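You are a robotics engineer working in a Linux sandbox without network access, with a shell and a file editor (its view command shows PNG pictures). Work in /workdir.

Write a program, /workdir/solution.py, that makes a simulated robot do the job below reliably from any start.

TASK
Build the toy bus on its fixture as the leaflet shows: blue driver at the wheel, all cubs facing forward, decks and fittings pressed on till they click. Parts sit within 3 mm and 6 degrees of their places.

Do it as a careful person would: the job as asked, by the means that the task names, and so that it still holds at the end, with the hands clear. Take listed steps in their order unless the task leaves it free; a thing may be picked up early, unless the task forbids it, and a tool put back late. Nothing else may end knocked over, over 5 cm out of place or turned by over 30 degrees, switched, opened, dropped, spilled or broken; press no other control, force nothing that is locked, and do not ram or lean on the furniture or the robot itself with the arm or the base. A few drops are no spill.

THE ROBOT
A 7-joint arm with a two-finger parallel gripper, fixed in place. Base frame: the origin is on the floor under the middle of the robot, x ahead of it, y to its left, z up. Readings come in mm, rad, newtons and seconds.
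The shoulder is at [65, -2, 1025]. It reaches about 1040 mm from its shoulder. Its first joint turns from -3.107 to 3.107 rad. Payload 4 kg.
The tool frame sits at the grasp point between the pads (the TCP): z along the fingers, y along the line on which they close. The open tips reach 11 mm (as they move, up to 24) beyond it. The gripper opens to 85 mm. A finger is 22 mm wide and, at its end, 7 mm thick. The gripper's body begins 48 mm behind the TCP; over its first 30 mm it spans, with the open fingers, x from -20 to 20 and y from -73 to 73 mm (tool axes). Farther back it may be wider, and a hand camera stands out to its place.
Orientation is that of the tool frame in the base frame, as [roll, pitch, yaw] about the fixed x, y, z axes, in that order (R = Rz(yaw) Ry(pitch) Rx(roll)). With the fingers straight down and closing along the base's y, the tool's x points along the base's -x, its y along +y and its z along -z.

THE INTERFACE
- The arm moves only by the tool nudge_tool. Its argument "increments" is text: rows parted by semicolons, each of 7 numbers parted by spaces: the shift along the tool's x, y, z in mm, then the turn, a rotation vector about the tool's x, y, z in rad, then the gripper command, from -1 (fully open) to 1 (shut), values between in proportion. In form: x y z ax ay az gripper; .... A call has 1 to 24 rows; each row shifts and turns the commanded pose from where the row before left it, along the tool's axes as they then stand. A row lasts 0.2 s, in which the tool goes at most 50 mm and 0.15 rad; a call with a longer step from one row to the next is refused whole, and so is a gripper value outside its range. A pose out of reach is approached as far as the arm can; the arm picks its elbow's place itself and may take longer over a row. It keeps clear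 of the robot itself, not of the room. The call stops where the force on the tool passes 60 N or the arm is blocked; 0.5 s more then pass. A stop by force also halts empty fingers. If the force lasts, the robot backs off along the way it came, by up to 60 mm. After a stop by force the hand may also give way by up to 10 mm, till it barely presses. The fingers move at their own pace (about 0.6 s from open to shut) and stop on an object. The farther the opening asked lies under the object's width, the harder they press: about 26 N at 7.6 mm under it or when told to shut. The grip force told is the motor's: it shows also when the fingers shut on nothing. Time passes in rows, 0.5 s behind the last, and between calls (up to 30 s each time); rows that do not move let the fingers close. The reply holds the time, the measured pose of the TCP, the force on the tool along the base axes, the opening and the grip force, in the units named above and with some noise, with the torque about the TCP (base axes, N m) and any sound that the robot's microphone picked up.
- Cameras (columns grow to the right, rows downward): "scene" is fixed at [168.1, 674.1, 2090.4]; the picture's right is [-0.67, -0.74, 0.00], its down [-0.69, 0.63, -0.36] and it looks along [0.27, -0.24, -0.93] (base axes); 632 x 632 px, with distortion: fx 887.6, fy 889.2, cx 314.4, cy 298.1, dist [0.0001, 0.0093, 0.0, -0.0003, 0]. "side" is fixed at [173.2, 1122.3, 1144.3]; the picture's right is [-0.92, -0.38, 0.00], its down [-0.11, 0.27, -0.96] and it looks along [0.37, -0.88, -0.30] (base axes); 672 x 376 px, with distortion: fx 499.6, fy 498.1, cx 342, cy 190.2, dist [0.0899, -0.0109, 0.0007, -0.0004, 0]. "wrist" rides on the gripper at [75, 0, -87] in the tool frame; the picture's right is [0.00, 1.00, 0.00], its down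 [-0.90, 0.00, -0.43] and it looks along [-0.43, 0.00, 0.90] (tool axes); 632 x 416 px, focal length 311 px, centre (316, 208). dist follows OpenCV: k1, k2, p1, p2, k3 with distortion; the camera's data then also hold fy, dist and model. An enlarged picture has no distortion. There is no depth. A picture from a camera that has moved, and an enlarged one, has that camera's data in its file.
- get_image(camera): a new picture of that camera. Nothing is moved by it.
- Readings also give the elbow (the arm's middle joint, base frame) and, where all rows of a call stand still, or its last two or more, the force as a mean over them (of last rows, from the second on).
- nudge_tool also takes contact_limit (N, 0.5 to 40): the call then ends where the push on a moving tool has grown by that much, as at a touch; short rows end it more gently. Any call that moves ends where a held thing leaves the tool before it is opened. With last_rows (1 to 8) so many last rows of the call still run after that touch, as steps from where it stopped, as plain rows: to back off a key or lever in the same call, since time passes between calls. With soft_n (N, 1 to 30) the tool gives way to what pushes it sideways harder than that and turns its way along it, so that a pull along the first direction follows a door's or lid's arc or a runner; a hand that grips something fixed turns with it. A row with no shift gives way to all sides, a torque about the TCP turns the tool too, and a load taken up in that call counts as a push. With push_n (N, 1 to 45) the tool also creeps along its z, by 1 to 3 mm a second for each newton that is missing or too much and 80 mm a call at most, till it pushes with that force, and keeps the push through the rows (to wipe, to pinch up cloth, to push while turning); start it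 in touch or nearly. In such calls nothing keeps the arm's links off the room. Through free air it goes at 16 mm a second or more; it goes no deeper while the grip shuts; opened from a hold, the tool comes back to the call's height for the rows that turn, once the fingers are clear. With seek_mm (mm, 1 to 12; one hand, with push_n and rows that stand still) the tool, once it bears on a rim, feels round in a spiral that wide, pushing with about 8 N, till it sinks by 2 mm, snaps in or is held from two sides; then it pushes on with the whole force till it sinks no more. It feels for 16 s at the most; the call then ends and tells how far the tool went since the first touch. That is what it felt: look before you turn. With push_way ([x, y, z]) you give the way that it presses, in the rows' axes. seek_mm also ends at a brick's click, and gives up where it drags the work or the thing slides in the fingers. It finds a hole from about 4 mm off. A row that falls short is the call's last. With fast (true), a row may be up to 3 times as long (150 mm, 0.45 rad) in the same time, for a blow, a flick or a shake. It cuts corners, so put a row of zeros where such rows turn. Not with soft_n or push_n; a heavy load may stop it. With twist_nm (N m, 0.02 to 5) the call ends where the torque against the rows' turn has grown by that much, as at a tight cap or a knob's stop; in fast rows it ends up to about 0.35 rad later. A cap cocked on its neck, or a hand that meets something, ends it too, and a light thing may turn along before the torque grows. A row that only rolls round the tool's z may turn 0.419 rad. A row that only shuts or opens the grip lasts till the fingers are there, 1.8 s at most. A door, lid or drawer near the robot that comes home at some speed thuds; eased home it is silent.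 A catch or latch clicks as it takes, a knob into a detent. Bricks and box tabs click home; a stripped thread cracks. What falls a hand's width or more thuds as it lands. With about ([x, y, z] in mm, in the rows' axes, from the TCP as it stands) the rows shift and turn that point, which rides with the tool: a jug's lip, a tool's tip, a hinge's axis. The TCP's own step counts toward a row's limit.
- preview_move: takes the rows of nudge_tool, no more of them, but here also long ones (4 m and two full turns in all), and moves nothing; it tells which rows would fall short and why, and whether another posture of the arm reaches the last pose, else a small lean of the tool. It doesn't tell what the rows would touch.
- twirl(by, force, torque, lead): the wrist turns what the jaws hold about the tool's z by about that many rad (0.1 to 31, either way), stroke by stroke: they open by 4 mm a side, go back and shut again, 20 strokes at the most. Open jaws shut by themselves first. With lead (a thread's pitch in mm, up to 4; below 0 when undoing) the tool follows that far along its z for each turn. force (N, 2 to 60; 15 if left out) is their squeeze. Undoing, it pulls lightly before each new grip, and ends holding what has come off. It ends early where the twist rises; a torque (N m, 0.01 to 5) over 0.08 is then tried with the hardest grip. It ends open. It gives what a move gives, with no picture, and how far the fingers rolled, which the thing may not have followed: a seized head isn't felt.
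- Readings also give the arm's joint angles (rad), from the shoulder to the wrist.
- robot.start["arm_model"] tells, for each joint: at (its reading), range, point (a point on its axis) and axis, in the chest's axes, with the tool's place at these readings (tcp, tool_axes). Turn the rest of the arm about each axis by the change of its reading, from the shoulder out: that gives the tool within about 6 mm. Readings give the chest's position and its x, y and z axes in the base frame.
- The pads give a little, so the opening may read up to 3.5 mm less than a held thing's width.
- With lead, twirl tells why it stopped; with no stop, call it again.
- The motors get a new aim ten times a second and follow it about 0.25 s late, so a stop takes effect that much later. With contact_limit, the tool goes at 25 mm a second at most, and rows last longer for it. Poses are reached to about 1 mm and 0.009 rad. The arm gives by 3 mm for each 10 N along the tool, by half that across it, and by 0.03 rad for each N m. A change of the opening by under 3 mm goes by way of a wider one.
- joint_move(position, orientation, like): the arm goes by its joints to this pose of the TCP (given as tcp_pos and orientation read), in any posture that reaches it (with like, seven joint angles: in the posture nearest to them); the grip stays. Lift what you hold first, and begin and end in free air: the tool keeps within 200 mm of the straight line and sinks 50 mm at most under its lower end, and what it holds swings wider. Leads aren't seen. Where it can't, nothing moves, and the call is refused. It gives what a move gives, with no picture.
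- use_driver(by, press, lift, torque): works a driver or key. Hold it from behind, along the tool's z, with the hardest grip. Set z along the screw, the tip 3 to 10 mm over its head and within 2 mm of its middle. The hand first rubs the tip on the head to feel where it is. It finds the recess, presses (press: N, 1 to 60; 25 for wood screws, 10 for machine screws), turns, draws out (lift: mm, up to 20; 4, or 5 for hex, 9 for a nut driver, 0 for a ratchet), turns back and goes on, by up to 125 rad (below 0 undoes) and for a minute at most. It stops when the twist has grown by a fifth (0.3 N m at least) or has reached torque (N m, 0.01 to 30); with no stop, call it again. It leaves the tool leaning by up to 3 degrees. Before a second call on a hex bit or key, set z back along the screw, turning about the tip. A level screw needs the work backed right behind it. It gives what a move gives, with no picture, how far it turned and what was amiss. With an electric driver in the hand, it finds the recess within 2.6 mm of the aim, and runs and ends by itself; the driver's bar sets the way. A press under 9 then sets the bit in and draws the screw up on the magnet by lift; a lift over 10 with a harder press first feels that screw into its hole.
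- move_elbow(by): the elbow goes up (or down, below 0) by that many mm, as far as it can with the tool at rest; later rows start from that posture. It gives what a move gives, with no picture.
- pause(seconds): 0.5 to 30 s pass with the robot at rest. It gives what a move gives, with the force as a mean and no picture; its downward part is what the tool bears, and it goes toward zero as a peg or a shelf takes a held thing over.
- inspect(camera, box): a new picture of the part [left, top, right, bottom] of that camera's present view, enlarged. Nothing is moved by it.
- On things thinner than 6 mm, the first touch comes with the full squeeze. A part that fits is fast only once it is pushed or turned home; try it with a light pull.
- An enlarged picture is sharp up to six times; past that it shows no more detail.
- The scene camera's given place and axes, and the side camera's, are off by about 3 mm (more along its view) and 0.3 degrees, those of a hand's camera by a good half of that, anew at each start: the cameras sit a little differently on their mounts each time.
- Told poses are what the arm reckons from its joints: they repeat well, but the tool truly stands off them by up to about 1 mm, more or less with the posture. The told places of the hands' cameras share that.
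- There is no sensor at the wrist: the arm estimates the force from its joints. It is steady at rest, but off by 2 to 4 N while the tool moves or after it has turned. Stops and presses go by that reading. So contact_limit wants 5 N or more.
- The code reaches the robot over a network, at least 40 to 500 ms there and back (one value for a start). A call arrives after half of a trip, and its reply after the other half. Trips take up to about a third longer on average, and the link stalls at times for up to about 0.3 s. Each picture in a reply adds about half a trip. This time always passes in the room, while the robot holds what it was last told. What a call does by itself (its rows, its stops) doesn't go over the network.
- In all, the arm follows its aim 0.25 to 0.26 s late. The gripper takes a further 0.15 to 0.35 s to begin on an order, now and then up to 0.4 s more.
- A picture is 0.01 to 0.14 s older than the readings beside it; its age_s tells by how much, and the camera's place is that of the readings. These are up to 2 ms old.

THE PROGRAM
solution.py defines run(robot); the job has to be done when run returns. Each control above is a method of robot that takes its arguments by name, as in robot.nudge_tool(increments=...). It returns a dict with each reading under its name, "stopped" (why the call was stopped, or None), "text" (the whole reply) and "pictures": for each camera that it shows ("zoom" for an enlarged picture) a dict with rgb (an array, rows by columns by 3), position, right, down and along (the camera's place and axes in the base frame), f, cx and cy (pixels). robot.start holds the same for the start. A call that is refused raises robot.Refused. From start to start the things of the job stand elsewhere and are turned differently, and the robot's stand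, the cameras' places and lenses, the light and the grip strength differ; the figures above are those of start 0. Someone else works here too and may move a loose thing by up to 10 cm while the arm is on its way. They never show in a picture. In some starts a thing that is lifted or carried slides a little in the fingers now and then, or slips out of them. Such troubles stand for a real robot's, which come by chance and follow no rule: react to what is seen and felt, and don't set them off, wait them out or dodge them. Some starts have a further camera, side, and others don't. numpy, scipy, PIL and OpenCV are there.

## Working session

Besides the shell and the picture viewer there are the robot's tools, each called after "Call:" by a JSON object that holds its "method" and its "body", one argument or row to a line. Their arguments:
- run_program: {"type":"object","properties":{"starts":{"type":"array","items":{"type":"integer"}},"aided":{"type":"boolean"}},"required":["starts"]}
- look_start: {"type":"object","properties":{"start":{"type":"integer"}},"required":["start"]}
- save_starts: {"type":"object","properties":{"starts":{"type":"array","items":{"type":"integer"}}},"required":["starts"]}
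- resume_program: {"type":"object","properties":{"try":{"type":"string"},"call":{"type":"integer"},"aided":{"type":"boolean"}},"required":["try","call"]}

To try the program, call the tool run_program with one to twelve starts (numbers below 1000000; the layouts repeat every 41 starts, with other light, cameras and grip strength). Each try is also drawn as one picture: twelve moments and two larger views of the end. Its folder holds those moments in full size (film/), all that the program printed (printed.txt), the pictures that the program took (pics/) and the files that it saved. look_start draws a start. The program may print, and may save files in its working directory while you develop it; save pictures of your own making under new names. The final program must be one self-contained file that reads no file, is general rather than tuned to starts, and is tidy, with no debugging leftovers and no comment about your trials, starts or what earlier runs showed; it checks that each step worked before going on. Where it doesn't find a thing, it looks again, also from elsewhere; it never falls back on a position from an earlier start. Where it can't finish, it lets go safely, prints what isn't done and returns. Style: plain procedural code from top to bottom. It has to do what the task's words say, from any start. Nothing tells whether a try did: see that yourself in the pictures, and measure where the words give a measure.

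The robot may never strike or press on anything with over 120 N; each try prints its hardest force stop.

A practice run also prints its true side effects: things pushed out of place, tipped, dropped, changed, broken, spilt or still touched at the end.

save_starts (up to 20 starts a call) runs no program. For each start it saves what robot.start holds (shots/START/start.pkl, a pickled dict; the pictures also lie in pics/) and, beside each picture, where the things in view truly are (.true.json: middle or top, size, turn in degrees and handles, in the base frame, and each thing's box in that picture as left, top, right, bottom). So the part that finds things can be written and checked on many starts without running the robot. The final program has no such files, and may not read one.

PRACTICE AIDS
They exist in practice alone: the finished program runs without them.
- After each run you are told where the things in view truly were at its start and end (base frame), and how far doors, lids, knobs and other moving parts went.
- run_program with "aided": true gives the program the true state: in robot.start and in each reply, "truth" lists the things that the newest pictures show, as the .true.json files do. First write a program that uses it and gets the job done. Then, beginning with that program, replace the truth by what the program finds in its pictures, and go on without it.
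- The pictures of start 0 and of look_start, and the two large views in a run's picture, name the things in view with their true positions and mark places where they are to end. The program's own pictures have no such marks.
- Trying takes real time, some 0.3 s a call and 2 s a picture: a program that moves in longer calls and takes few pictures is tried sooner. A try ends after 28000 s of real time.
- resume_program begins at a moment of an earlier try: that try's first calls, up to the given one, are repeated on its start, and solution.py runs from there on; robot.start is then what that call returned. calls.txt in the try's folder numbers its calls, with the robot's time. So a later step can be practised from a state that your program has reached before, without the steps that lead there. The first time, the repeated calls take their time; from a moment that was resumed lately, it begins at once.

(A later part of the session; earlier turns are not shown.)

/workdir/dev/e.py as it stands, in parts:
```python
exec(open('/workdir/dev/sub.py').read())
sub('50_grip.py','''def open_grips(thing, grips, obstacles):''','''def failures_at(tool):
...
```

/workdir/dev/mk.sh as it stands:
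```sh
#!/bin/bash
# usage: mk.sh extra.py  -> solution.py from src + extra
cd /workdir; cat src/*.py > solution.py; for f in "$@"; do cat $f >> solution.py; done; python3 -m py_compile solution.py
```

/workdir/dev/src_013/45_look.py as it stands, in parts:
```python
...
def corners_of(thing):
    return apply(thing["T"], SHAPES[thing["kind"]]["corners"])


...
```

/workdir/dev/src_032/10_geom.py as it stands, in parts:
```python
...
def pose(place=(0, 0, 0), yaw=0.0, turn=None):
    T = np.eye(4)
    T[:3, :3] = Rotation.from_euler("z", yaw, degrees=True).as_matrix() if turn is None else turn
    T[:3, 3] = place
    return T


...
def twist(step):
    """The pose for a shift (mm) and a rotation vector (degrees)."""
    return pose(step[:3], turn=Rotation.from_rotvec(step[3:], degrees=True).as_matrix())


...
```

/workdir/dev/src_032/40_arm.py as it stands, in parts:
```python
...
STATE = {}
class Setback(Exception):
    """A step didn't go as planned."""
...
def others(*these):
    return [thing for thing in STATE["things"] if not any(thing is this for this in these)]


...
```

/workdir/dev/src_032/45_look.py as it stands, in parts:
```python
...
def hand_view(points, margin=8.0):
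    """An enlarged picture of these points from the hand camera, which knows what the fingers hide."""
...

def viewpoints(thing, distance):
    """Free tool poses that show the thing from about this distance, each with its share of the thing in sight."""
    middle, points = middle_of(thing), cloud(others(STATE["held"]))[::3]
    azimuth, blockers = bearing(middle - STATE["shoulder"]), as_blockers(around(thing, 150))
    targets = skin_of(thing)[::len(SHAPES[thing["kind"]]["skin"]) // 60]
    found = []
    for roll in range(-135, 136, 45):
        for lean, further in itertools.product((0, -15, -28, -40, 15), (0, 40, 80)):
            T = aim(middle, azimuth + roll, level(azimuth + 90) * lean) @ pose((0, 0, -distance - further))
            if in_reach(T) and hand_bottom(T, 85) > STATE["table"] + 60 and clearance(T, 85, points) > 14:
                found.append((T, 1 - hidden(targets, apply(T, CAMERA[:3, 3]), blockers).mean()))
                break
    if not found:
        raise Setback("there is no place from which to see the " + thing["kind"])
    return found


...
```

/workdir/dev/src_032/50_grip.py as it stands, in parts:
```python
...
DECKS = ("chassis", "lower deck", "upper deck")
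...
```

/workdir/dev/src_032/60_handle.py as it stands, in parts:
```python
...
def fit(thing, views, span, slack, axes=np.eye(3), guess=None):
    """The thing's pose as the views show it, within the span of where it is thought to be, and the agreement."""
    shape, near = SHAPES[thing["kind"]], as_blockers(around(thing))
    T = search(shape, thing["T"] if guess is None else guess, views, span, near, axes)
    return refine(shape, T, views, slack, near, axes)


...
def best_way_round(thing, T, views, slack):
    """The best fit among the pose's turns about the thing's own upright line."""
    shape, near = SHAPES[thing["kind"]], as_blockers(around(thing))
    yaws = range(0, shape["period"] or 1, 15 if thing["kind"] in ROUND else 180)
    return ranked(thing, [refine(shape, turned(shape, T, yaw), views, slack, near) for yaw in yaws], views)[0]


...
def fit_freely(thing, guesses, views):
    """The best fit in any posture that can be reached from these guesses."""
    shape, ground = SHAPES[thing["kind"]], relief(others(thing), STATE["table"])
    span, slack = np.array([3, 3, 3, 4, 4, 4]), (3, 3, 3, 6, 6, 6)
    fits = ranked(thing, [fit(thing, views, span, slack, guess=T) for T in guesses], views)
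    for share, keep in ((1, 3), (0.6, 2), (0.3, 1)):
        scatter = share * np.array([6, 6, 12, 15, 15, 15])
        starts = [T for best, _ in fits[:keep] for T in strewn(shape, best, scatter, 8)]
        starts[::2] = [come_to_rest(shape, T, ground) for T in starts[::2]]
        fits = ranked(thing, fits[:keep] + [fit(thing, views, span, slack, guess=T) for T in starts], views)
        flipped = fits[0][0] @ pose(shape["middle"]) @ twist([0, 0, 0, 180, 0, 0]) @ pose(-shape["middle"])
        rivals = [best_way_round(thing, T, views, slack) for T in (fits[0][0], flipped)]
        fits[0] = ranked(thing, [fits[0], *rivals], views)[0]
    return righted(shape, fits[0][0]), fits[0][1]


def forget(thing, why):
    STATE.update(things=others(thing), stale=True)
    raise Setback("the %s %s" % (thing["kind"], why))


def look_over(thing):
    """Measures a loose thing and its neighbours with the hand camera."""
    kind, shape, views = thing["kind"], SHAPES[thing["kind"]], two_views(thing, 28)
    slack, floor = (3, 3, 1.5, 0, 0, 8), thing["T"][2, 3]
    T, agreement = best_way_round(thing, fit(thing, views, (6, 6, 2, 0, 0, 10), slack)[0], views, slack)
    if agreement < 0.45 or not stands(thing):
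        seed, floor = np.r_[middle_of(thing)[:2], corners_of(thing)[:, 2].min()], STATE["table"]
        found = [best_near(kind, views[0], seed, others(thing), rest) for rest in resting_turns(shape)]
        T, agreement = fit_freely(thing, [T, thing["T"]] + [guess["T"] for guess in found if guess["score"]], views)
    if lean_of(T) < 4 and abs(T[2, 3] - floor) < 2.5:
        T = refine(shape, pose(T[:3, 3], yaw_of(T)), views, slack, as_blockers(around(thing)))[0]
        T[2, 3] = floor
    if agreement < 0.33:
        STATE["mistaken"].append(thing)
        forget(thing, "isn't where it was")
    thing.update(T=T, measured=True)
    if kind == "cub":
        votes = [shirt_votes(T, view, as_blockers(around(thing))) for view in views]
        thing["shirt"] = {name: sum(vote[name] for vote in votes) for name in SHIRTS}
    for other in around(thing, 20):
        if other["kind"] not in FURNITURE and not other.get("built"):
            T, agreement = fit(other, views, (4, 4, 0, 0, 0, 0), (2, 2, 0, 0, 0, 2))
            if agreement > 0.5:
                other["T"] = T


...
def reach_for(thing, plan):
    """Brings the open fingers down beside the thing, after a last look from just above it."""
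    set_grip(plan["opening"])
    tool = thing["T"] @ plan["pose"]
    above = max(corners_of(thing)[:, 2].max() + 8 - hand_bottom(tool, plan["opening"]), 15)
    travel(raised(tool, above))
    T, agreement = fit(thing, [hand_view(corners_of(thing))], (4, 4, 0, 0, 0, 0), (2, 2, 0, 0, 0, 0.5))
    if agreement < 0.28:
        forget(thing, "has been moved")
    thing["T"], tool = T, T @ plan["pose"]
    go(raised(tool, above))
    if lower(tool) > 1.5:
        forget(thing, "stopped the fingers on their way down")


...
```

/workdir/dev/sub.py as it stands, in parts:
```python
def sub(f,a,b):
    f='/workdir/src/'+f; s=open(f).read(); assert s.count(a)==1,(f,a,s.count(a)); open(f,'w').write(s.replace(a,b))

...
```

```bash
cd /workdir && python3 - <<'E'
exec(open('/workdir/dev/sub.py').read())
sub('/workdir/src/60_handle.py','''        flipped = fits[0][0] @ pose(shape["middle"]) @ twist([0, 0, 0, 180, 0, 0]) @ pose(-shape["middle"])
        rivals = [best_way_round(thing, T, views, slack) for T in (fits[0][0], flipped)]
''','''        flips = [pose(centre) @ twist([0, 0, 0, 180, 0, 0]) @ pose(-centre)
                 for centre in (shape["middle"], shape["solids"][0].mean(0))]
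        rivals = [best_way_round(thing, fits[0][0] @ flip, views, slack) for flip in (np.eye(4), *flips)]
''')
sub('/workdir/src/60_handle.py','''    T, agreement = fit(thing, [hand_view(corners_of(thing))], (4, 4, 0, 0, 0, 0), (2, 2, 0, 0, 0, 0.5))
    if agreement < 0.28:
        forget(thing, "has been moved")
    thing["T"], tool = T, T @ plan["pose"]
''','''    depth = 2 * (thing["kind"] in DECKS)  # Only a large part shows its distance in one picture.
    T, agreement = fit(thing, [hand_view(corners_of(thing))], (4, 4, depth, 0, 0, 0), (2, 2, depth, 0, 0, 0.5))
    if agreement < 0.28:
        forget(thing, "has been moved")
    T[2, 3] = thing["T"][2, 3]
    thing["T"], tool = T, T @ plan["pose"]
''')
sub('/workdir/src/60_handle.py','''def forget(thing, why):
    STATE.update(things=others(thing), stale=True)
    raise Setback("the %s %s" % (thing["kind"], why))


''','')
sub('/workdir/src/45_look.py','''def viewpoints(thing, distance):''','''def forget(thing, why):
    STATE.update(things=others(thing), stale=True)
    raise Setback("the %s %s" % (thing["kind"], why))


def viewpoints(thing, distance):''')
sub('/workdir/src/45_look.py','''        raise Setback("there is no place from which to see the " + thing["kind"])
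''','''        STATE["mistaken"].append(thing)
        forget(thing, "can't be seen from near by")
''')
E
cat dev/sub.py; python3 dev/mkres.py 032_start128 75 && dev/mk.sh dev/res.py dev/dbg.py; grep -n "" runs/032_start128/calls.txt | sed -n 72,80p | cut -c1-120
```

```text
def sub(f,a,b):
    f='/workdir/src/'+f; s=open(f).read(); assert s.count(a)==1,(f,a,s.count(a)); open(f,'w').write(s.replace(a,b))

def cut(f,start,end,new):
    f='/workdir/src/'+f; s=open(f).read(); assert s.count(start)==1,(f,start); a=s.index(start); b=s.index(end,a+1) if end else len(s); open(f,'w').write(s[:a]+new+s[b:])
resume at call 75
72:72 164.5 s inspect
73:73 165.1 s inspect
74:74 165.7 s inspect
75:75 166.3 s inspect
76:76 183.2 s move_elbow
77:77 188.9 s nudge_tool
78:78 189.3 s inspect
79:79 195.2 s nudge_tool
80:80 196.5 s nudge_tool
Traceback (most recent call last):
  File "<stdin>", line 2, in <module>
  File "<string>", line 2, in sub
FileNotFoundError: [Errno 2] No such file or directory: '/workdir/src//workdir/src/60_handle.py'
```

```bash
cd /workdir && python3 - <<'E'
exec(open('/workdir/dev/sub.py').read())
sub('60_handle.py','''        flipped = fits[0][0] @ pose(shape["middle"]) @ twist([0, 0, 0, 180, 0, 0]) @ pose(-shape["middle"])
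        rivals = [best_way_round(thing, T, views, slack) for T in (fits[0][0], flipped)]
''','''        flips = [pose(centre) @ twist([0, 0, 0, 180, 0, 0]) @ pose(-centre)
                 for centre in (shape["middle"], shape["solids"][0].mean(0))]
        rivals = [best_way_round(thing, fits[0][0] @ flip, views, slack) for flip in (np.eye(4), *flips)]
''')
sub('60_handle.py','''    T, agreement = fit(thing, [hand_view(corners_of(thing))], (4, 4, 0, 0, 0, 0), (2, 2, 0, 0, 0, 0.5))
    if agreement < 0.28:
        forget(thing, "has been moved")
    thing["T"], tool = T, T @ plan["pose"]
''','''    depth = 2 * (thing["kind"] in DECKS)  # Only a large part shows its distance in one picture.
    T, agreement = fit(thing, [hand_view(corners_of(thing))], (4, 4, depth, 0, 0, 0), (2, 2, depth, 0, 0, 0.5))
    if agreement < 0.28:
        forget(thing, "has been moved")
    T[2, 3] = thing["T"][2, 3]
    thing["T"], tool = T, T @ plan["pose"]
''')
sub('60_handle.py','''def forget(thing, why):
    STATE.update(things=others(thing), stale=True)
    raise Setback("the %s %s" % (thing["kind"], why))


''','')
sub('45_look.py','''def viewpoints(thing, distance):''','''def forget(thing, why):
    STATE.update(things=others(thing), stale=True)
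    raise Setback("the %s %s" % (thing["kind"], why))


def viewpoints(thing, distance):''')
sub('45_look.py','''        raise Setback("there is no place from which to see the " + thing["kind"])
''','''        STATE["mistaken"].append(thing)
        forget(thing, "can't be seen from near by")
''')
E
diff -r src dev/src_032; python3 dev/mkres.py 032_start128 75 && dev/mk.sh dev/res.py dev/dbg.py
```

```text
diff -r src/45_look.py dev/src_032/45_look.py
43,47d42
< def forget(thing, why):
<     STATE.update(things=others(thing), stale=True)
<     raise Setback("the %s %s" % (thing["kind"], why))
< 
< 
61,62c56
<         STATE["mistaken"].append(thing)
<         forget(thing, "can't be seen from near by")
---
>         raise Setback("there is no place from which to see the " + thing["kind"])
diff -r src/60_handle.py dev/src_032/60_handle.py
39,41c39,40
<         flips = [pose(centre) @ twist([0, 0, 0, 180, 0, 0]) @ pose(-centre)
<                  for centre in (shape["middle"], shape["solids"][0].mean(0))]
<         rivals = [best_way_round(thing, fits[0][0] @ flip, views, slack) for flip in (np.eye(4), *flips)]
---
>         flipped = fits[0][0] @ pose(shape["middle"]) @ twist([0, 0, 0, 180, 0, 0]) @ pose(-shape["middle"])
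>         rivals = [best_way_round(thing, T, views, slack) for T in (fits[0][0], flipped)]
45a45,49
> def forget(thing, why):
>     STATE.update(things=others(thing), stale=True)
>     raise Setback("the %s %s" % (thing["kind"], why))
> 
> 
100,101c104
<     depth = 2 * (thing["kind"] in DECKS)  # Only a large part shows its distance in one picture.
<     T, agreement = fit(thing, [hand_view(corners_of(thing))], (4, 4, depth, 0, 0, 0), (2, 2, depth, 0, 0, 0.5))
---
>     T, agreement = fit(thing, [hand_view(corners_of(thing))], (4, 4, 0, 0, 0, 0), (2, 2, 0, 0, 0, 0.5))
104d106
<     T[2, 3] = thing["T"][2, 3]
resume at call 75
```

Call:
{"method": "resume_program", "body": {
  "try": "032_start128",
  "call": 75
}}

```text
start 128: the program ran to its end; ended at 2606 s after 1051 calls; force stops 0; side effects: none; picture: runs/033_start128/film.png
truly, at the start (base frame, mm): bus chassis middle [516.0, 529.0, 750.0], turned 96.0 degrees; ballast weight middle [440.0, 165.0, 746.0], turned 39.0 degrees; wheel set middle [565.0, 36.0, 763.0], turned -90.0 degrees; wheel set middle [565.0, -26.0, 763.0], turned -90.0 degrees; windscreen middle [832.0, 263.0, 755.0], turned -100.0 degrees; blue driver cub middle [725.0, 305.0, 761.0], turned -157.0 degrees; green passenger cub middle [831.0, 214.0, 761.0], turned -103.0 degrees; green passenger cub middle [749.0, 214.0, 761.0], turned 93.0 degrees; orange passenger cub middle [759.0, 171.0, 761.0], turned -14.0 degrees; orange passenger cub middle [706.0, -4.0, 761.0], turned -83.0 degrees; orange passenger cub middle [726.0, 112.0, 761.0], turned 94.0 degrees; lower deck middle [646.0, 509.0, 759.0], turned -92.0 degrees; steering wheel middle [608.0, 367.0, 748.0], turned 135.0 degrees; deck pillar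 middle [642.0, 7.0, 765.0], turned 129.0 degrees; deck pillar middle [770.0, 71.0, 765.0], turned -16.0 degrees; deck pillar middle [473.0, -34.0, 765.0], turned 131.0 degrees
truly, at the end (base frame, mm): bus chassis middle [650.0, 240.0, 766.0], turned -90.0 degrees; ballast weight middle [650.0, 240.0, 770.0], turned 90.0 degrees; wheel set middle [651.0, 292.0, 771.0], turned -90.0 degrees; wheel set middle [650.0, 188.0, 771.0], turned 90.0 degrees; windscreen middle [650.0, 210.0, 859.0], turned 89.0 degrees; blue driver cub middle [650.0, 221.0, 803.0], turned -1.0 degrees; green passenger cub middle [650.0, 257.0, 803.0], turned 0.0 degrees; green passenger cub middle [650.0, 291.0, 803.0], turned 0.0 degrees; orange passenger cub middle [651.0, 262.0, 861.0], turned 0.0 degrees; orange passenger cub middle [650.0, 229.0, 861.0], turned -2.0 degrees; orange passenger cub middle [651.0, 294.0, 861.0], turned 0.0 degrees; lower deck middle [650.0, 240.0, 783.0], turned -90.0 degrees; steering wheel middle [650.0, 199.0, 802.0], turned 29.0 degrees; deck pillar middle [670.0, 316.0, 819.0], turned -161.0 degrees; deck pillar middle [632.0, 316.0, 819.0], turned 17.0 degrees; deck pillar middle [631.0, 196.0, 819.0], turned 138.0 degrees
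[209] Setback: the steering wheel can't be seen from near by
[222] STOCK call 210 - 222 lacking {} gone [] new ['steering wheel [610, 364, 741] 0.66']
[493] Setback: the arm was stopped in row 11: the held thing left the tool; the commanded pose is now the measured one
[508] STOCK call 496 - 508 lacking {} gone ['cub'] new ['cub [836, 147, 741] 0.44', 'pillar [669, 103, 741] 0.68']
[808] Setback: the arm was stopped in row 6: the held thing left the tool; the commanded pose is now the measured one
[822] STOCK call 811 - 822 lacking {} gone [] new ['cub [687, 54, 751] 0.74 LEAN 86']
[932] Setback: the arm was stopped in row 13: the held thing left the tool; the commanded pose is now the measured one
[945] STOCK call 934 - 945 lacking {} gone [] new ['cub [716, 88, 751] 0.80 LEAN 86']
[1051] The bus is built.
[1051] END pics 284 t=2606 cpu 373
```

```bash
cd /workdir && cp -r src dev/src_034 && dev/mk.sh dev/dbg.py
```

```text
(no output)
```

Call:
{"method": "run_program", "body": {
  "starts": [135,137,138,139,140,141,142,144,145,146,147,148]
}}

```text
start 135: the program ran to its end; ended at 1506 s after 793 calls; force stops 0; side effects: none; picture: runs/034_start135/film.png
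truly, at the start (base frame, mm): bus chassis middle [427.0, 541.0, 750.0], turned 76.0 degrees; ballast weight middle [452.0, 301.0, 746.0], turned -52.0 degrees; wheel set middle [515.0, 86.0, 763.0], turned -90.0 degrees; wheel set middle [515.0, 24.0, 763.0], turned -90.0 degrees; windscreen middle [656.0, 559.0, 755.0], turned 166.0 degrees; blue driver cub middle [694.0, 287.0, 761.0], turned 64.0 degrees; green passenger cub middle [738.0, 378.0, 761.0], turned -45.0 degrees; green passenger cub middle [745.0, 208.0, 761.0], turned -150.0 degrees; orange passenger cub middle [692.0, 214.0, 761.0], turned 26.0 degrees; orange passenger cub middle [701.0, 99.0, 761.0], turned 29.0 degrees; orange passenger cub middle [782.0, -36.0, 761.0], turned -105.0 degrees; lower deck middle [587.0, 557.0, 759.0], turned 84.0 degrees; steering wheel middle [509.0, 340.0, 748.0], turned 91.0 degrees; deck pillar middle [728.0, 39.0, 765.0], turned 81.0 degrees; deck pillar middle [632.0, -47.0, 765.0], turned 108.0 degrees; deck pillar middle [651.0, 135.0, 765.0], turned 74.0 degrees
truly, at the end (base frame, mm): bus chassis middle [600.0, 290.0, 766.0], turned -90.0 degrees; ballast weight middle [600.0, 290.0, 770.0], turned -90.0 degrees; wheel set middle [600.0, 342.0, 771.0], turned -90.0 degrees; wheel set middle [600.0, 238.0, 771.0], turned -90.0 degrees; windscreen middle [601.0, 259.0, 859.0], turned 90.0 degrees; blue driver cub middle [600.0, 271.0, 803.0], turned 0.0 degrees; green passenger cub middle [600.0, 341.0, 803.0], turned -1.0 degrees; green passenger cub middle [600.0, 307.0, 803.0], turned 0.0 degrees; orange passenger cub middle [600.0, 344.0, 861.0], turned 0.0 degrees; orange passenger cub middle [600.0, 312.0, 861.0], turned -1.0 degrees;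 orange passenger cub middle [600.0, 278.0, 861.0], turned -2.0 degrees; lower deck middle [600.0, 290.0, 783.0], turned -90.0 degrees; steering wheel middle [600.0, 249.0, 802.0], turned 31.0 degrees; deck pillar middle [619.0, 366.0, 819.0], turned 110.0 degrees; deck pillar middle [581.0, 246.0, 819.0], turned 109.0 degrees; deck pillar middle [581.0, 366.0, 819.0], turned 137.0 degrees
[737] Setback: the cub has been moved
[749] STOCK call 738 - 749 lacking {} gone [] new ['cub [862, -5, 740] 0.79']
[793] The bus is built.
[793] END pics 211 t=1506 cpu 133

start 137: the program ran to its end; ended at 1652 s after 796 calls; force stops 0; side effects: none; picture: runs/034_start137/film.png
truly, at the start (base frame, mm): bus chassis middle [480.0, 188.0, 750.0], turned 91.0 degrees; ballast weight middle [769.0, 279.0, 746.0], turned 65.0 degrees; wheel set middle [565.0, -14.0, 763.0], turned -90.0 degrees; wheel set middle [565.0, -76.0, 763.0], turned -90.0 degrees; windscreen middle [681.0, 360.0, 755.0], turned 35.0 degrees; blue driver cub middle [733.0, 208.0, 761.0], turned 137.0 degrees; green passenger cub middle [818.0, 245.0, 761.0], turned 81.0 degrees; green passenger cub middle [717.0, 152.0, 761.0], turned -118.0 degrees; orange passenger cub middle [718.0, 3.0, 761.0], turned -38.0 degrees; orange passenger cub middle [776.0, 75.0, 761.0], turned -10.0 degrees; orange passenger cub middle [820.0, 51.0, 761.0], turned -72.0 degrees; lower deck middle [605.0, 455.0, 759.0], turned -22.0 degrees; steering wheel middle [556.0, 150.0, 748.0], turned -93.0 degrees; deck pillar middle [757.0, -112.0, 765.0], turned 33.0 degrees; deck pillar middle [566.0, 99.0, 765.0], turned -149.0 degrees; deck pillar middle [615.0, 69.0, 765.0], turned 85.0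 degrees
truly, at the end (base frame, mm): bus chassis middle [651.0, 190.0, 766.0], turned -90.0 degrees; ballast weight middle [651.0, 190.0, 770.0], turned 90.0 degrees; wheel set middle [651.0, 242.0, 771.0], turned 90.0 degrees; wheel set middle [652.0, 138.0, 771.0], turned 90.0 degrees; windscreen middle [651.0, 159.0, 859.0], turned 90.0 degrees; blue driver cub middle [651.0, 172.0, 803.0], turned 0.0 degrees; green passenger cub middle [651.0, 207.0, 803.0], turned 0.0 degrees; green passenger cub middle [650.0, 241.0, 803.0], turned 0.0 degrees; orange passenger cub middle [650.0, 212.0, 861.0], turned 0.0 degrees; orange passenger cub middle [651.0, 245.0, 861.0], turned 0.0 degrees; orange passenger cub middle [651.0, 179.0, 861.0], turned 0.0 degrees; lower deck middle [651.0, 190.0, 783.0], turned -90.0 degrees; steering wheel middle [651.0, 149.0, 802.0], turned 149.0 degrees; deck pillar middle [632.0, 146.0, 819.0], turned 7.0 degrees; deck pillar middle [632.0, 266.0, 819.0], turned 156.0 degrees; deck pillar middle [670.0, 266.0, 819.0], turned 85.0 degrees
[796] The bus is built.
[796] END pics 203 t=1652 cpu 165

start 138: the program ran to its end; ended at 1583 s after 852 calls; force stops 0; side effects: none; picture: runs/034_start138/film.png
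truly, at the start (base frame, mm): bus chassis middle [416.0, 598.0, 750.0], turned -49.0 degrees; ballast weight middle [624.0, 317.0, 746.0], turned -57.0 degrees; wheel set middle [465.0, 86.0, 763.0], turned -90.0 degrees; wheel set middle [465.0, 24.0, 763.0], turned -90.0 degrees; windscreen middle [624.0, 435.0, 755.0], turned 83.0 degrees; blue driver cub middle [709.0, 424.0, 761.0], turned 53.0 degrees; green passenger cub middle [655.0, 399.0, 761.0], turned 14.0 degrees; green passenger cub middle [622.0, 247.0, 761.0], turned 116.0 degrees; orange passenger cub middle [613.0, 194.0, 761.0], turned -58.0 degrees; orange passenger cub middle [518.0, 164.0, 761.0], turned 52.0 degrees; orange passenger cub middle [698.0, 121.0, 761.0], turned -59.0 degrees; lower deck middle [541.0, 525.0, 759.0], turned -88.0 degrees; steering wheel middle [476.0, 369.0, 748.0], turned 23.0 degrees; deck pillar middle [696.0, 359.0, 765.0], turned -17.0 degrees; deck pillar middle [413.0, 186.0, 765.0], turned -16.0 degrees; deck pillar middle [609.0, 79.0, 765.0], turned -80.0 degrees
truly, at the end (base frame, mm): bus chassis middle [551.0, 290.0, 766.0], turned -90.0 degrees; ballast weight middle [551.0, 290.0, 770.0], turned 90.0 degrees; wheel set middle [551.0, 343.0, 771.0], turned -90.0 degrees; wheel set middle [551.0, 238.0, 771.0], turned -90.0 degrees; windscreen middle [551.0, 260.0, 859.0], turned 90.0 degrees; blue driver cub middle [550.0, 272.0, 803.0], turned 1.0 degrees; green passenger cub middle [551.0, 307.0, 803.0], turned 0.0 degrees; green passenger cub middle [550.0, 342.0, 803.0], turned 0.0 degrees; orange passenger cub middle [551.0, 344.0, 861.0], turned 0.0 degrees; orange passenger cub middle [551.0, 312.0, 861.0], turned -1.0 degrees;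 orange passenger cub middle [550.0, 279.0, 861.0], turned 0.0 degrees; lower deck middle [551.0, 290.0, 783.0], turned -90.0 degrees; steering wheel middle [551.0, 249.0, 802.0], turned 29.0 degrees; deck pillar middle [569.0, 366.0, 819.0], turned -15.0 degrees; deck pillar middle [532.0, 246.0, 819.0], turned -76.0 degrees; deck pillar middle [570.0, 246.0, 819.0], turned -48.0 degrees
[398] Setback: the bonnet has been moved
[412] STOCK call 399 - 412 lacking {} gone [] new ['bonnet [627, 309, 740] 0.92']
[852] The bus is built.
[852] END pics 223 t=1583 cpu 214

start 139: the program ran to its end; ended at 1946 s after 960 calls; force stops 0; side effects: none; picture: runs/034_start139/film.png
truly, at the start (base frame, mm): bus chassis middle [495.0, 559.0, 750.0], turned 137.0 degrees; ballast weight middle [560.0, 172.0, 746.0], turned 72.0 degrees; wheel set middle [565.0, 36.0, 763.0], turned -90.0 degrees; wheel set middle [565.0, -26.0, 763.0], turned -90.0 degrees; windscreen middle [462.0, 267.0, 755.0], turned -75.0 degrees; blue driver cub middle [800.0, 249.0, 761.0], turned -108.0 degrees; green passenger cub middle [714.0, 244.0, 761.0], turned 18.0 degrees; green passenger cub middle [755.0, 152.0, 761.0], turned -147.0 degrees; orange passenger cub middle [624.0, 113.0, 761.0], turned -34.0 degrees; orange passenger cub middle [725.0, -3.0, 761.0], turned -109.0 degrees; orange passenger cub middle [883.0, -49.0, 761.0], turned 95.0 degrees; lower deck middle [643.0, 554.0, 759.0], turned 104.0 degrees; steering wheel middle [540.0, 251.0, 748.0], turned 179.0 degrees; deck pillar middle [761.0, -103.0, 765.0], turned -173.0 degrees; deck pillar middle [806.0, -88.0, 765.0], turned -101.0 degrees; deck pillar middle [725.0, 85.0, 765.0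], turned 52.0 degrees
truly, at the end (base frame, mm): bus chassis middle [650.0, 240.0, 766.0], turned -90.0 degrees; ballast weight middle [650.0, 240.0, 770.0], turned 90.0 degrees; wheel set middle [650.0, 292.0, 771.0], turned -90.0 degrees; wheel set middle [651.0, 188.0, 771.0], turned 90.0 degrees; windscreen middle [650.0, 210.0, 859.0], turned -90.0 degrees; blue driver cub middle [650.0, 222.0, 803.0], turned 0.0 degrees; green passenger cub middle [650.0, 292.0, 803.0], turned 1.0 degrees; green passenger cub middle [650.0, 257.0, 803.0], turned 1.0 degrees; orange passenger cub middle [650.0, 295.0, 861.0], turned 1.0 degrees; orange passenger cub middle [650.0, 262.0, 861.0], turned 1.0 degrees; orange passenger cub middle [650.0, 229.0, 861.0], turned 0.0 degrees; lower deck middle [650.0, 240.0, 783.0], turned -90.0 degrees; steering wheel middle [650.0, 199.0, 802.0], turned 149.0 degrees; deck pillar middle [669.0, 316.0, 819.0], turned -147.0 degrees; deck pillar middle [631.0, 196.0, 819.0], turned -133.0 degrees; deck pillar middle [631.0, 316.0, 819.0], turned 17.0 degrees
[60] Setback: the arm was stopped in row 2: the held thing left the tool; the commanded pose is now the measured one
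[75] STOCK call 63 - 75 lacking {} gone [] new ['chassis [478, 531, 739] 0.42']
[100] Setback: the arm was stopped in row 19: the held thing left the tool; the commanded pose is now the measured one
[113] STOCK call 102 - 113 lacking {} gone [] new ['chassis [597, 285, 749] 0.80 LEAN 20']
[301] Setback: the arm was stopped in row 9: the held thing left the tool; the commanded pose is now the measured one
[315] STOCK call 303 - 315 lacking {} gone [] new ['lower deck [609, 533, 740] 0.80']
[960] The bus is built.
[960] END pics 263 t=1946 cpu 216

start 140: the program ran to its end; ended at 1245 s after 703 calls; force stops 0; side effects: none; picture: runs/034_start140/film.png
truly, at the start (base frame, mm): bus chassis middle [498.0, 456.0, 750.0], turned 122.0 degrees; ballast weight middle [485.0, 38.0, 746.0], turned 14.0 degrees; wheel set middle [515.0, -64.0, 763.0], turned -90.0 degrees; wheel set middle [515.0, -126.0, 763.0], turned -90.0 degrees; windscreen middle [378.0, 94.0, 755.0], turned 145.0 degrees; blue driver cub middle [696.0, 159.0, 761.0], turned -175.0 degrees; green passenger cub middle [698.0, 56.0, 761.0], turned -72.0 degrees; green passenger cub middle [781.0, 36.0, 761.0], turned 89.0 degrees; orange passenger cub middle [699.0, -9.0, 761.0], turned 4.0 degrees; orange passenger cub middle [729.0, -60.0, 761.0], turned 134.0 degrees; orange passenger cub middle [834.0, -177.0, 761.0], turned -143.0 degrees; lower deck middle [613.0, 430.0, 759.0], turned -90.0 degrees; steering wheel middle [470.0, 182.0, 748.0], turned -17.0 degrees; deck pillar middle [450.0, -167.0, 765.0], turned 58.0 degrees; deck pillar middle [653.0, 21.0, 765.0], turned 146.0 degrees; deck pillar middle [666.0, -135.0, 765.0], turned -83.0 degrees
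truly, at the end (base frame, mm): bus chassis middle [600.0, 140.0, 766.0], turned -90.0 degrees; ballast weight middle [601.0, 140.0, 770.0], turned 90.0 degrees; wheel set middle [601.0, 192.0, 771.0], turned 90.0 degrees; wheel set middle [600.0, 88.0, 771.0], turned 90.0 degrees; windscreen middle [600.0, 109.0, 859.0], turned -91.0 degrees; blue driver cub middle [600.0, 121.0, 803.0], turned -1.0 degrees; green passenger cub middle [601.0, 191.0, 803.0], turned -1.0 degrees; green passenger cub middle [601.0, 157.0, 803.0], turned -1.0 degrees; orange passenger cub middle [601.0, 195.0, 861.0], turned -2.0 degrees; orange passenger cub middle [601.0, 162.0, 861.0], turned -1.0 degrees; orange passenger cub middle [601.0, 128.0, 861.0], turned -1.0 degrees; lower deck middle [600.0, 140.0, 783.0], turned -90.0 degrees; steering wheel middle [600.0, 99.0, 802.0], turned -90.0 degrees; deck pillar middle [619.0, 96.0, 819.0], turned 122.0 degrees; deck pillar middle [582.0, 216.0, 819.0], turned 110.0 degrees; deck pillar middle [620.0, 216.0, 819.0], turned -54.0 degrees
[703] The bus is built.
[703] END pics 187 t=1245 cpu 135

start 141: the program ran to its end; ended at 1419 s after 793 calls; force stops 0; side effects: none; picture: runs/034_start141/film.png
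truly, at the start (base frame, mm): bus chassis middle [408.0, 478.0, 750.0], turned 133.0 degrees; ballast weight middle [419.0, 143.0, 746.0], turned -17.0 degrees; wheel set middle [465.0, -14.0, 763.0], turned -90.0 degrees; wheel set middle [465.0, -76.0, 763.0], turned -90.0 degrees; windscreen middle [623.0, 120.0, 755.0], turned 115.0 degrees; blue driver cub middle [700.0, 290.0, 761.0], turned 74.0 degrees; green passenger cub middle [702.0, 134.0, 761.0], turned -61.0 degrees; green passenger cub middle [509.0, 56.0, 761.0], turned -25.0 degrees; orange passenger cub middle [484.0, 123.0, 761.0], turned -18.0 degrees; orange passenger cub middle [587.0, 41.0, 761.0], turned -33.0 degrees; orange passenger cub middle [618.0, -106.0, 761.0], turned 38.0 degrees; lower deck middle [561.0, 444.0, 759.0], turned -92.0 degrees; steering wheel middle [477.0, 253.0, 748.0], turned 173.0 degrees; deck pillar middle [610.0, 283.0, 765.0], turned -136.0 degrees; deck pillar middle [337.0, -135.0, 765.0], turned -23.0 degrees; deck pillar middle [341.0, 61.0, 765.0], turned 27.0 degrees
truly, at the end (base frame, mm): bus chassis middle [550.0, 190.0, 766.0], turned -90.0 degrees; ballast weight middle [550.0, 190.0, 770.0], turned 90.0 degrees; wheel set middle [549.0, 242.0, 771.0], turned 90.0 degrees; wheel set middle [550.0, 139.0, 771.0], turned 90.0 degrees; windscreen middle [550.0, 160.0, 859.0], turned -90.0 degrees; blue driver cub middle [550.0, 172.0, 803.0], turned -1.0 degrees; green passenger cub middle [551.0, 207.0, 803.0], turned 1.0 degrees; green passenger cub middle [550.0, 242.0, 803.0], turned 0.0 degrees; orange passenger cub middle [550.0, 179.0, 861.0], turned 0.0 degrees; orange passenger cub middle [550.0, 245.0, 861.0], turned 0.0 degrees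; orange passenger cub middle [551.0, 211.0, 861.0], turned 0.0 degrees; lower deck middle [550.0, 190.0, 783.0], turned -90.0 degrees; steering wheel middle [551.0, 149.0, 802.0], turned 150.0 degrees; deck pillar middle [531.0, 266.0, 819.0], turned 156.0 degrees; deck pillar middle [570.0, 146.0, 819.0], turned 36.0 degrees; deck pillar middle [532.0, 146.0, 819.0], turned 25.0 degrees
[711] Setback: the cub or the fixture isn't to be found
[724] STOCK call 712 - 724 lacking {} gone [] new ['cub [485, 125, 742] 0.68']
[793] The bus is built.
[793] END pics 222 t=1418 cpu 176

start 142: the program ran to its end; ended at 1389 s after 737 calls; force stops 0; side effects: none; picture: runs/034_start142/film.png
truly, at the start (base frame, mm): bus chassis middle [383.0, 328.0, 750.0], turned 5.0 degrees; ballast weight middle [302.0, 229.0, 746.0], turned 147.0 degrees; wheel set middle [415.0, -64.0, 763.0], turned -90.0 degrees; wheel set middle [415.0, -126.0, 763.0], turned -90.0 degrees; windscreen middle [632.0, 156.0, 755.0], turned 172.0 degrees; blue driver cub middle [595.0, 221.0, 761.0], turned 56.0 degrees; green passenger cub middle [577.0, 120.0, 761.0], turned 77.0 degrees; green passenger cub middle [531.0, 17.0, 761.0], turned -65.0 degrees; orange passenger cub middle [626.0, 13.0, 761.0], turned -94.0 degrees; orange passenger cub middle [579.0, 22.0, 761.0], turned -117.0 degrees; orange passenger cub middle [486.0, -199.0, 761.0], turned 73.0 degrees; lower deck middle [517.0, 384.0, 759.0], turned -92.0 degrees; steering wheel middle [430.0, 234.0, 748.0], turned 97.0 degrees; deck pillar middle [378.0, 190.0, 765.0], turned -79.0 degrees; deck pillar middle [476.0, 2.0, 765.0], turned 96.0 degrees; deck pillar middle [336.0, -91.0, 765.0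], turned -136.0 degrees
truly, at the end (base frame, mm): bus chassis middle [500.0, 140.0, 766.0], turned -90.0 degrees; ballast weight middle [500.0, 141.0, 770.0], turned 90.0 degrees; wheel set middle [500.0, 192.0, 771.0], turned 90.0 degrees; wheel set middle [501.0, 88.0, 771.0], turned 91.0 degrees; windscreen middle [500.0, 110.0, 859.0], turned -90.0 degrees; blue driver cub middle [500.0, 121.0, 803.0], turned 0.0 degrees; green passenger cub middle [500.0, 192.0, 803.0], turned -1.0 degrees; green passenger cub middle [500.0, 157.0, 803.0], turned -1.0 degrees; orange passenger cub middle [500.0, 162.0, 861.0], turned 1.0 degrees; orange passenger cub middle [501.0, 195.0, 861.0], turned -1.0 degrees; orange passenger cub middle [500.0, 128.0, 861.0], turned -1.0 degrees; lower deck middle [500.0, 140.0, 783.0], turned -90.0 degrees; steering wheel middle [500.0, 99.0, 802.0], turned 151.0 degrees; deck pillar middle [481.0, 216.0, 819.0], turned -131.0 degrees; deck pillar middle [481.0, 96.0, 819.0], turned 32.0 degrees; deck pillar middle [519.0, 96.0, 819.0], turned -76.0 degrees
[737] The bus is built.
[737] END pics 192 t=1388 cpu 169

start 144: the program ran to its end; ended at 1315 s after 751 calls; force stops 0; side effects: none; picture: runs/034_start144/film.png
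truly, at the start (base frame, mm): bus chassis middle [436.0, 363.0, 750.0], turned -99.0 degrees; ballast weight middle [425.0, 232.0, 746.0], turned 106.0 degrees; wheel set middle [465.0, -14.0, 763.0], turned -90.0 degrees; wheel set middle [465.0, -76.0, 763.0], turned -90.0 degrees; windscreen middle [385.0, 484.0, 755.0], turned 40.0 degrees; blue driver cub middle [617.0, 255.0, 761.0], turned -47.0 degrees; green passenger cub middle [671.0, 252.0, 761.0], turned 23.0 degrees; green passenger cub middle [665.0, 86.0, 761.0], turned 53.0 degrees; orange passenger cub middle [570.0, -4.0, 761.0], turned 75.0 degrees; orange passenger cub middle [661.0, -39.0, 761.0], turned 114.0 degrees; orange passenger cub middle [662.0, 30.0, 761.0], turned -147.0 degrees; lower deck middle [537.0, 430.0, 759.0], turned -94.0 degrees; steering wheel middle [458.0, 168.0, 748.0], turned 92.0 degrees; deck pillar middle [523.0, 309.0, 765.0], turned -120.0 degrees; deck pillar middle [644.0, -124.0, 765.0], turned -7.0 degrees; deck pillar middle [529.0, 53.0, 765.0], turned -115.0 degrees
truly, at the end (base frame, mm): bus chassis middle [550.0, 190.0, 766.0], turned -90.0 degrees; ballast weight middle [550.0, 190.0, 770.0], turned 90.0 degrees; wheel set middle [550.0, 241.0, 771.0], turned 90.0 degrees; wheel set middle [550.0, 137.0, 771.0], turned 90.0 degrees; windscreen middle [550.0, 159.0, 859.0], turned 90.0 degrees; blue driver cub middle [550.0, 171.0, 803.0], turned 0.0 degrees; green passenger cub middle [550.0, 241.0, 803.0], turned 1.0 degrees; green passenger cub middle [550.0, 205.0, 803.0], turned 0.0 degrees; orange passenger cub middle [550.0, 244.0, 861.0], turned -1.0 degrees; orange passenger cub middle [550.0, 177.0, 861.0], turned 1.0 degrees;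 orange passenger cub middle [550.0, 211.0, 861.0], turned 0.0 degrees; lower deck middle [550.0, 190.0, 783.0], turned -90.0 degrees; steering wheel middle [550.0, 149.0, 802.0], turned 149.0 degrees; deck pillar middle [531.0, 266.0, 819.0], turned 143.0 degrees; deck pillar middle [531.0, 146.0, 819.0], turned -29.0 degrees; deck pillar middle [569.0, 266.0, 819.0], turned -96.0 degrees
[75] Setback: the ballast has been moved
[87] STOCK call 76 - 87 lacking {} gone [] new ['ballast [442, 303, 740] 0.63']
[751] The bus is built.
[751] END pics 203 t=1315 cpu 157

start 145: the program ran to its end; ended at 1378 s after 740 calls; force stops 0; side effects: none; picture: runs/034_start145/film.png
truly, at the start (base frame, mm): bus chassis middle [348.0, 370.0, 750.0], turned 83.0 degrees; ballast weight middle [242.0, 523.0, 746.0], turned -144.0 degrees; wheel set middle [365.0, 36.0, 763.0], turned -90.0 degrees; wheel set middle [365.0, -26.0, 763.0], turned -90.0 degrees; windscreen middle [361.0, 234.0, 755.0], turned 137.0 degrees; blue driver cub middle [520.0, 359.0, 761.0], turned 58.0 degrees; green passenger cub middle [546.0, 249.0, 761.0], turned 46.0 degrees; green passenger cub middle [606.0, 277.0, 761.0], turned -82.0 degrees; orange passenger cub middle [517.0, 141.0, 761.0], turned -57.0 degrees; orange passenger cub middle [593.0, 101.0, 761.0], turned -53.0 degrees; orange passenger cub middle [533.0, 73.0, 761.0], turned -170.0 degrees; lower deck middle [449.0, 474.0, 759.0], turned -92.0 degrees; steering wheel middle [273.0, 307.0, 748.0], turned 157.0 degrees; deck pillar middle [249.0, 123.0, 765.0], turned 122.0 degrees; deck pillar middle [538.0, -61.0, 765.0], turned 150.0 degrees; deck pillar middle [554.0, 197.0, 765.0], turned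 28.0 degrees
truly, at the end (base frame, mm): bus chassis middle [450.0, 240.0, 766.0], turned -90.0 degrees; ballast weight middle [450.0, 240.0, 770.0], turned -90.0 degrees; wheel set middle [451.0, 292.0, 771.0], turned -90.0 degrees; wheel set middle [450.0, 188.0, 771.0], turned 90.0 degrees; windscreen middle [450.0, 209.0, 859.0], turned 90.0 degrees; blue driver cub middle [450.0, 221.0, 803.0], turned -1.0 degrees; green passenger cub middle [450.0, 292.0, 803.0], turned 0.0 degrees; green passenger cub middle [450.0, 256.0, 803.0], turned 0.0 degrees; orange passenger cub middle [450.0, 295.0, 861.0], turned 1.0 degrees; orange passenger cub middle [450.0, 229.0, 861.0], turned 0.0 degrees; orange passenger cub middle [450.0, 262.0, 861.0], turned -1.0 degrees; lower deck middle [450.0, 240.0, 783.0], turned -90.0 degrees; steering wheel middle [450.0, 199.0, 802.0], turned 150.0 degrees; deck pillar middle [431.0, 196.0, 819.0], turned 94.0 degrees; deck pillar middle [469.0, 196.0, 819.0], turned 175.0 degrees; deck pillar middle [431.0, 316.0, 819.0], turned 90.0 degrees
[74] Setback: the ballast has been moved
[87] STOCK call 75 - 87 lacking {} gone [] new ['ballast [247, 467, 741] 0.80']
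[740] The bus is built.
[740] END pics 201 t=1378 cpu 137

start 146: the program ran to its end; ended at 1721 s after 825 calls; force stops 0; side effects: none; picture: runs/034_start146/film.png
truly, at the start (base frame, mm): bus chassis middle [440.0, 674.0, 750.0], turned -77.0 degrees; ballast weight middle [600.0, 514.0, 746.0], turned 86.0 degrees; wheel set middle [465.0, 136.0, 763.0], turned -90.0 degrees; wheel set middle [465.0, 74.0, 763.0], turned -90.0 degrees; windscreen middle [626.0, 352.0, 755.0], turned -120.0 degrees; blue driver cub middle [627.0, 402.0, 761.0], turned 110.0 degrees; green passenger cub middle [613.0, 194.0, 761.0], turned 22.0 degrees; green passenger cub middle [682.0, 355.0, 761.0], turned 105.0 degrees; orange passenger cub middle [736.0, 174.0, 761.0], turned 36.0 degrees; orange passenger cub middle [609.0, 93.0, 761.0], turned -91.0 degrees; orange passenger cub middle [657.0, 24.0, 761.0], turned -91.0 degrees; lower deck middle [534.0, 606.0, 759.0], turned -93.0 degrees; steering wheel middle [425.0, 364.0, 748.0], turned 11.0 degrees; deck pillar middle [452.0, 262.0, 765.0], turned -61.0 degrees; deck pillar middle [533.0, 141.0, 765.0], turned -12.0 degrees; deck pillar middle [335.0, 203.0, 765.0], turned 166.0 degrees
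truly, at the end (base frame, mm): bus chassis middle [550.0, 340.0, 766.0], turned -90.0 degrees; ballast weight middle [550.0, 340.0, 770.0], turned 90.0 degrees; wheel set middle [550.0, 392.0, 771.0], turned -90.0 degrees; wheel set middle [549.0, 288.0, 771.0], turned -90.0 degrees; windscreen middle [549.0, 310.0, 859.0], turned -91.0 degrees; blue driver cub middle [549.0, 322.0, 803.0], turned 0.0 degrees; green passenger cub middle [550.0, 357.0, 803.0], turned -1.0 degrees; green passenger cub middle [550.0, 391.0, 803.0], turned 0.0 degrees; orange passenger cub middle [550.0, 395.0, 861.0], turned 0.0 degrees; orange passenger cub middle [550.0, 362.0, 861.0], turned 0.0 degrees; orange passenger cub middle [549.0, 329.0, 861.0], turned 0.0 degrees; lower deck middle [550.0, 340.0, 783.0], turned -90.0 degrees; steering wheel middle [550.0, 299.0, 802.0], turned 151.0 degrees; deck pillar middle [531.0, 416.0, 819.0], turned 2.0 degrees; deck pillar middle [569.0, 416.0, 819.0], turned -11.0 degrees; deck pillar middle [531.0, 296.0, 819.0], turned -135.0 degrees
[242] Setback: the steering wheel doesn't go into its place
[825] The bus is built.
[825] END pics 208 t=1721 cpu 150

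start 147: the program ran to its end; ended at 1422 s after 725 calls; force stops 0; side effects: none; picture: runs/034_start147/film.png
truly, at the start (base frame, mm): bus chassis middle [394.0, 284.0, 750.0], turned 38.0 degrees; ballast weight middle [343.0, 113.0, 746.0], turned -129.0 degrees; wheel set middle [465.0, -64.0, 763.0], turned -90.0 degrees; wheel set middle [465.0, -126.0, 763.0], turned -90.0 degrees; windscreen middle [639.0, 47.0, 755.0], turned 17.0 degrees; blue driver cub middle [625.0, 204.0, 761.0], turned 38.0 degrees; green passenger cub middle [645.0, 126.0, 761.0], turned 117.0 degrees; green passenger cub middle [688.0, 78.0, 761.0], turned -100.0 degrees; orange passenger cub middle [579.0, -4.0, 761.0], turned 126.0 degrees; orange passenger cub middle [693.0, -67.0, 761.0], turned 117.0 degrees; orange passenger cub middle [687.0, -125.0, 761.0], turned 125.0 degrees; lower deck middle [545.0, 415.0, 759.0], turned -90.0 degrees; steering wheel middle [533.0, 285.0, 748.0], turned 24.0 degrees; deck pillar middle [420.0, 99.0, 765.0], turned -112.0 degrees; deck pillar middle [646.0, -80.0, 765.0], turned -93.0 degrees; deck pillar middle [633.0, -43.0, 765.0], turned 177.0 degrees
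truly, at the end (base frame, mm): bus chassis middle [551.0, 140.0, 766.0], turned -90.0 degrees; ballast weight middle [551.0, 140.0, 770.0], turned -89.0 degrees; wheel set middle [551.0, 193.0, 771.0], turned 90.0 degrees; wheel set middle [551.0, 89.0, 771.0], turned 90.0 degrees; windscreen middle [551.0, 109.0, 859.0], turned 90.0 degrees; blue driver cub middle [550.0, 122.0, 803.0], turned 0.0 degrees; green passenger cub middle [551.0, 192.0, 803.0], turned 1.0 degrees; green passenger cub middle [551.0, 157.0, 803.0], turned 0.0 degrees; orange passenger cub middle [551.0, 195.0, 861.0], turned 0.0 degrees; orange passenger cub middle [551.0, 162.0, 861.0], turned 0.0 degrees; orange passenger cub middle [551.0, 129.0, 861.0], turned 0.0 degrees; lower deck middle [551.0, 140.0, 783.0], turned -90.0 degrees; steering wheel middle [551.0, 99.0, 802.0], turned -90.0 degrees; deck pillar middle [531.0, 216.0, 819.0], turned -171.0 degrees; deck pillar middle [532.0, 96.0, 819.0], turned -128.0 degrees; deck pillar middle [569.0, 216.0, 819.0], turned -158.0 degrees
[725] The bus is built.
[725] END pics 191 t=1422 cpu 142

start 148: the program ran to its end; ended at 1285 s after 727 calls; force stops 0; side effects: none; picture: runs/034_start148/film.png
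truly, at the start (base frame, mm): bus chassis middle [387.0, 363.0, 750.0], turned -71.0 degrees; ballast weight middle [396.0, 107.0, 746.0], turned -65.0 degrees; wheel set middle [465.0, -14.0, 763.0], turned -90.0 degrees; wheel set middle [465.0, -76.0, 763.0], turned -90.0 degrees; windscreen middle [353.0, 235.0, 755.0], turned 120.0 degrees; blue driver cub middle [661.0, 256.0, 761.0], turned -4.0 degrees; green passenger cub middle [721.0, 185.0, 761.0], turned -5.0 degrees; green passenger cub middle [623.0, 170.0, 761.0], turned -109.0 degrees; orange passenger cub middle [664.0, 104.0, 761.0], turned -161.0 degrees; orange passenger cub middle [573.0, -83.0, 761.0], turned 105.0 degrees; orange passenger cub middle [620.0, -77.0, 761.0], turned 177.0 degrees; lower deck middle [545.0, 440.0, 759.0], turned -92.0 degrees; steering wheel middle [446.0, 193.0, 748.0], turned 52.0 degrees; deck pillar middle [690.0, -125.0, 765.0], turned 154.0 degrees; deck pillar middle [398.0, 208.0, 765.0], turned -135.0 degrees; deck pillar middle [665.0, 146.0, 765.0], turned -4.0 degrees
truly, at the end (base frame, mm): bus chassis middle [551.0, 190.0, 766.0], turned -90.0 degrees; ballast weight middle [551.0, 191.0, 770.0], turned -90.0 degrees; wheel set middle [551.0, 242.0, 771.0], turned 90.0 degrees; wheel set middle [551.0, 139.0, 771.0], turned 90.0 degrees; windscreen middle [551.0, 160.0, 859.0], turned 90.0 degrees; blue driver cub middle [551.0, 172.0, 803.0], turned 0.0 degrees; green passenger cub middle [550.0, 207.0, 803.0], turned 0.0 degrees; green passenger cub middle [550.0, 242.0, 803.0], turned 0.0 degrees; orange passenger cub middle [550.0, 245.0, 861.0], turned 0.0 degrees; orange passenger cub middle [550.0, 212.0, 861.0], turned 0.0 degrees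; orange passenger cub middle [550.0, 179.0, 861.0], turned -1.0 degrees; lower deck middle [551.0, 190.0, 783.0], turned -90.0 degrees; steering wheel middle [551.0, 149.0, 802.0], turned 31.0 degrees; deck pillar middle [570.0, 146.0, 819.0], turned -151.0 degrees; deck pillar middle [532.0, 146.0, 819.0], turned -162.0 degrees; deck pillar middle [531.0, 266.0, 819.0], turned -59.0 degrees
[727] The bus is built.
[727] END pics 192 t=1285 cpu 149
```

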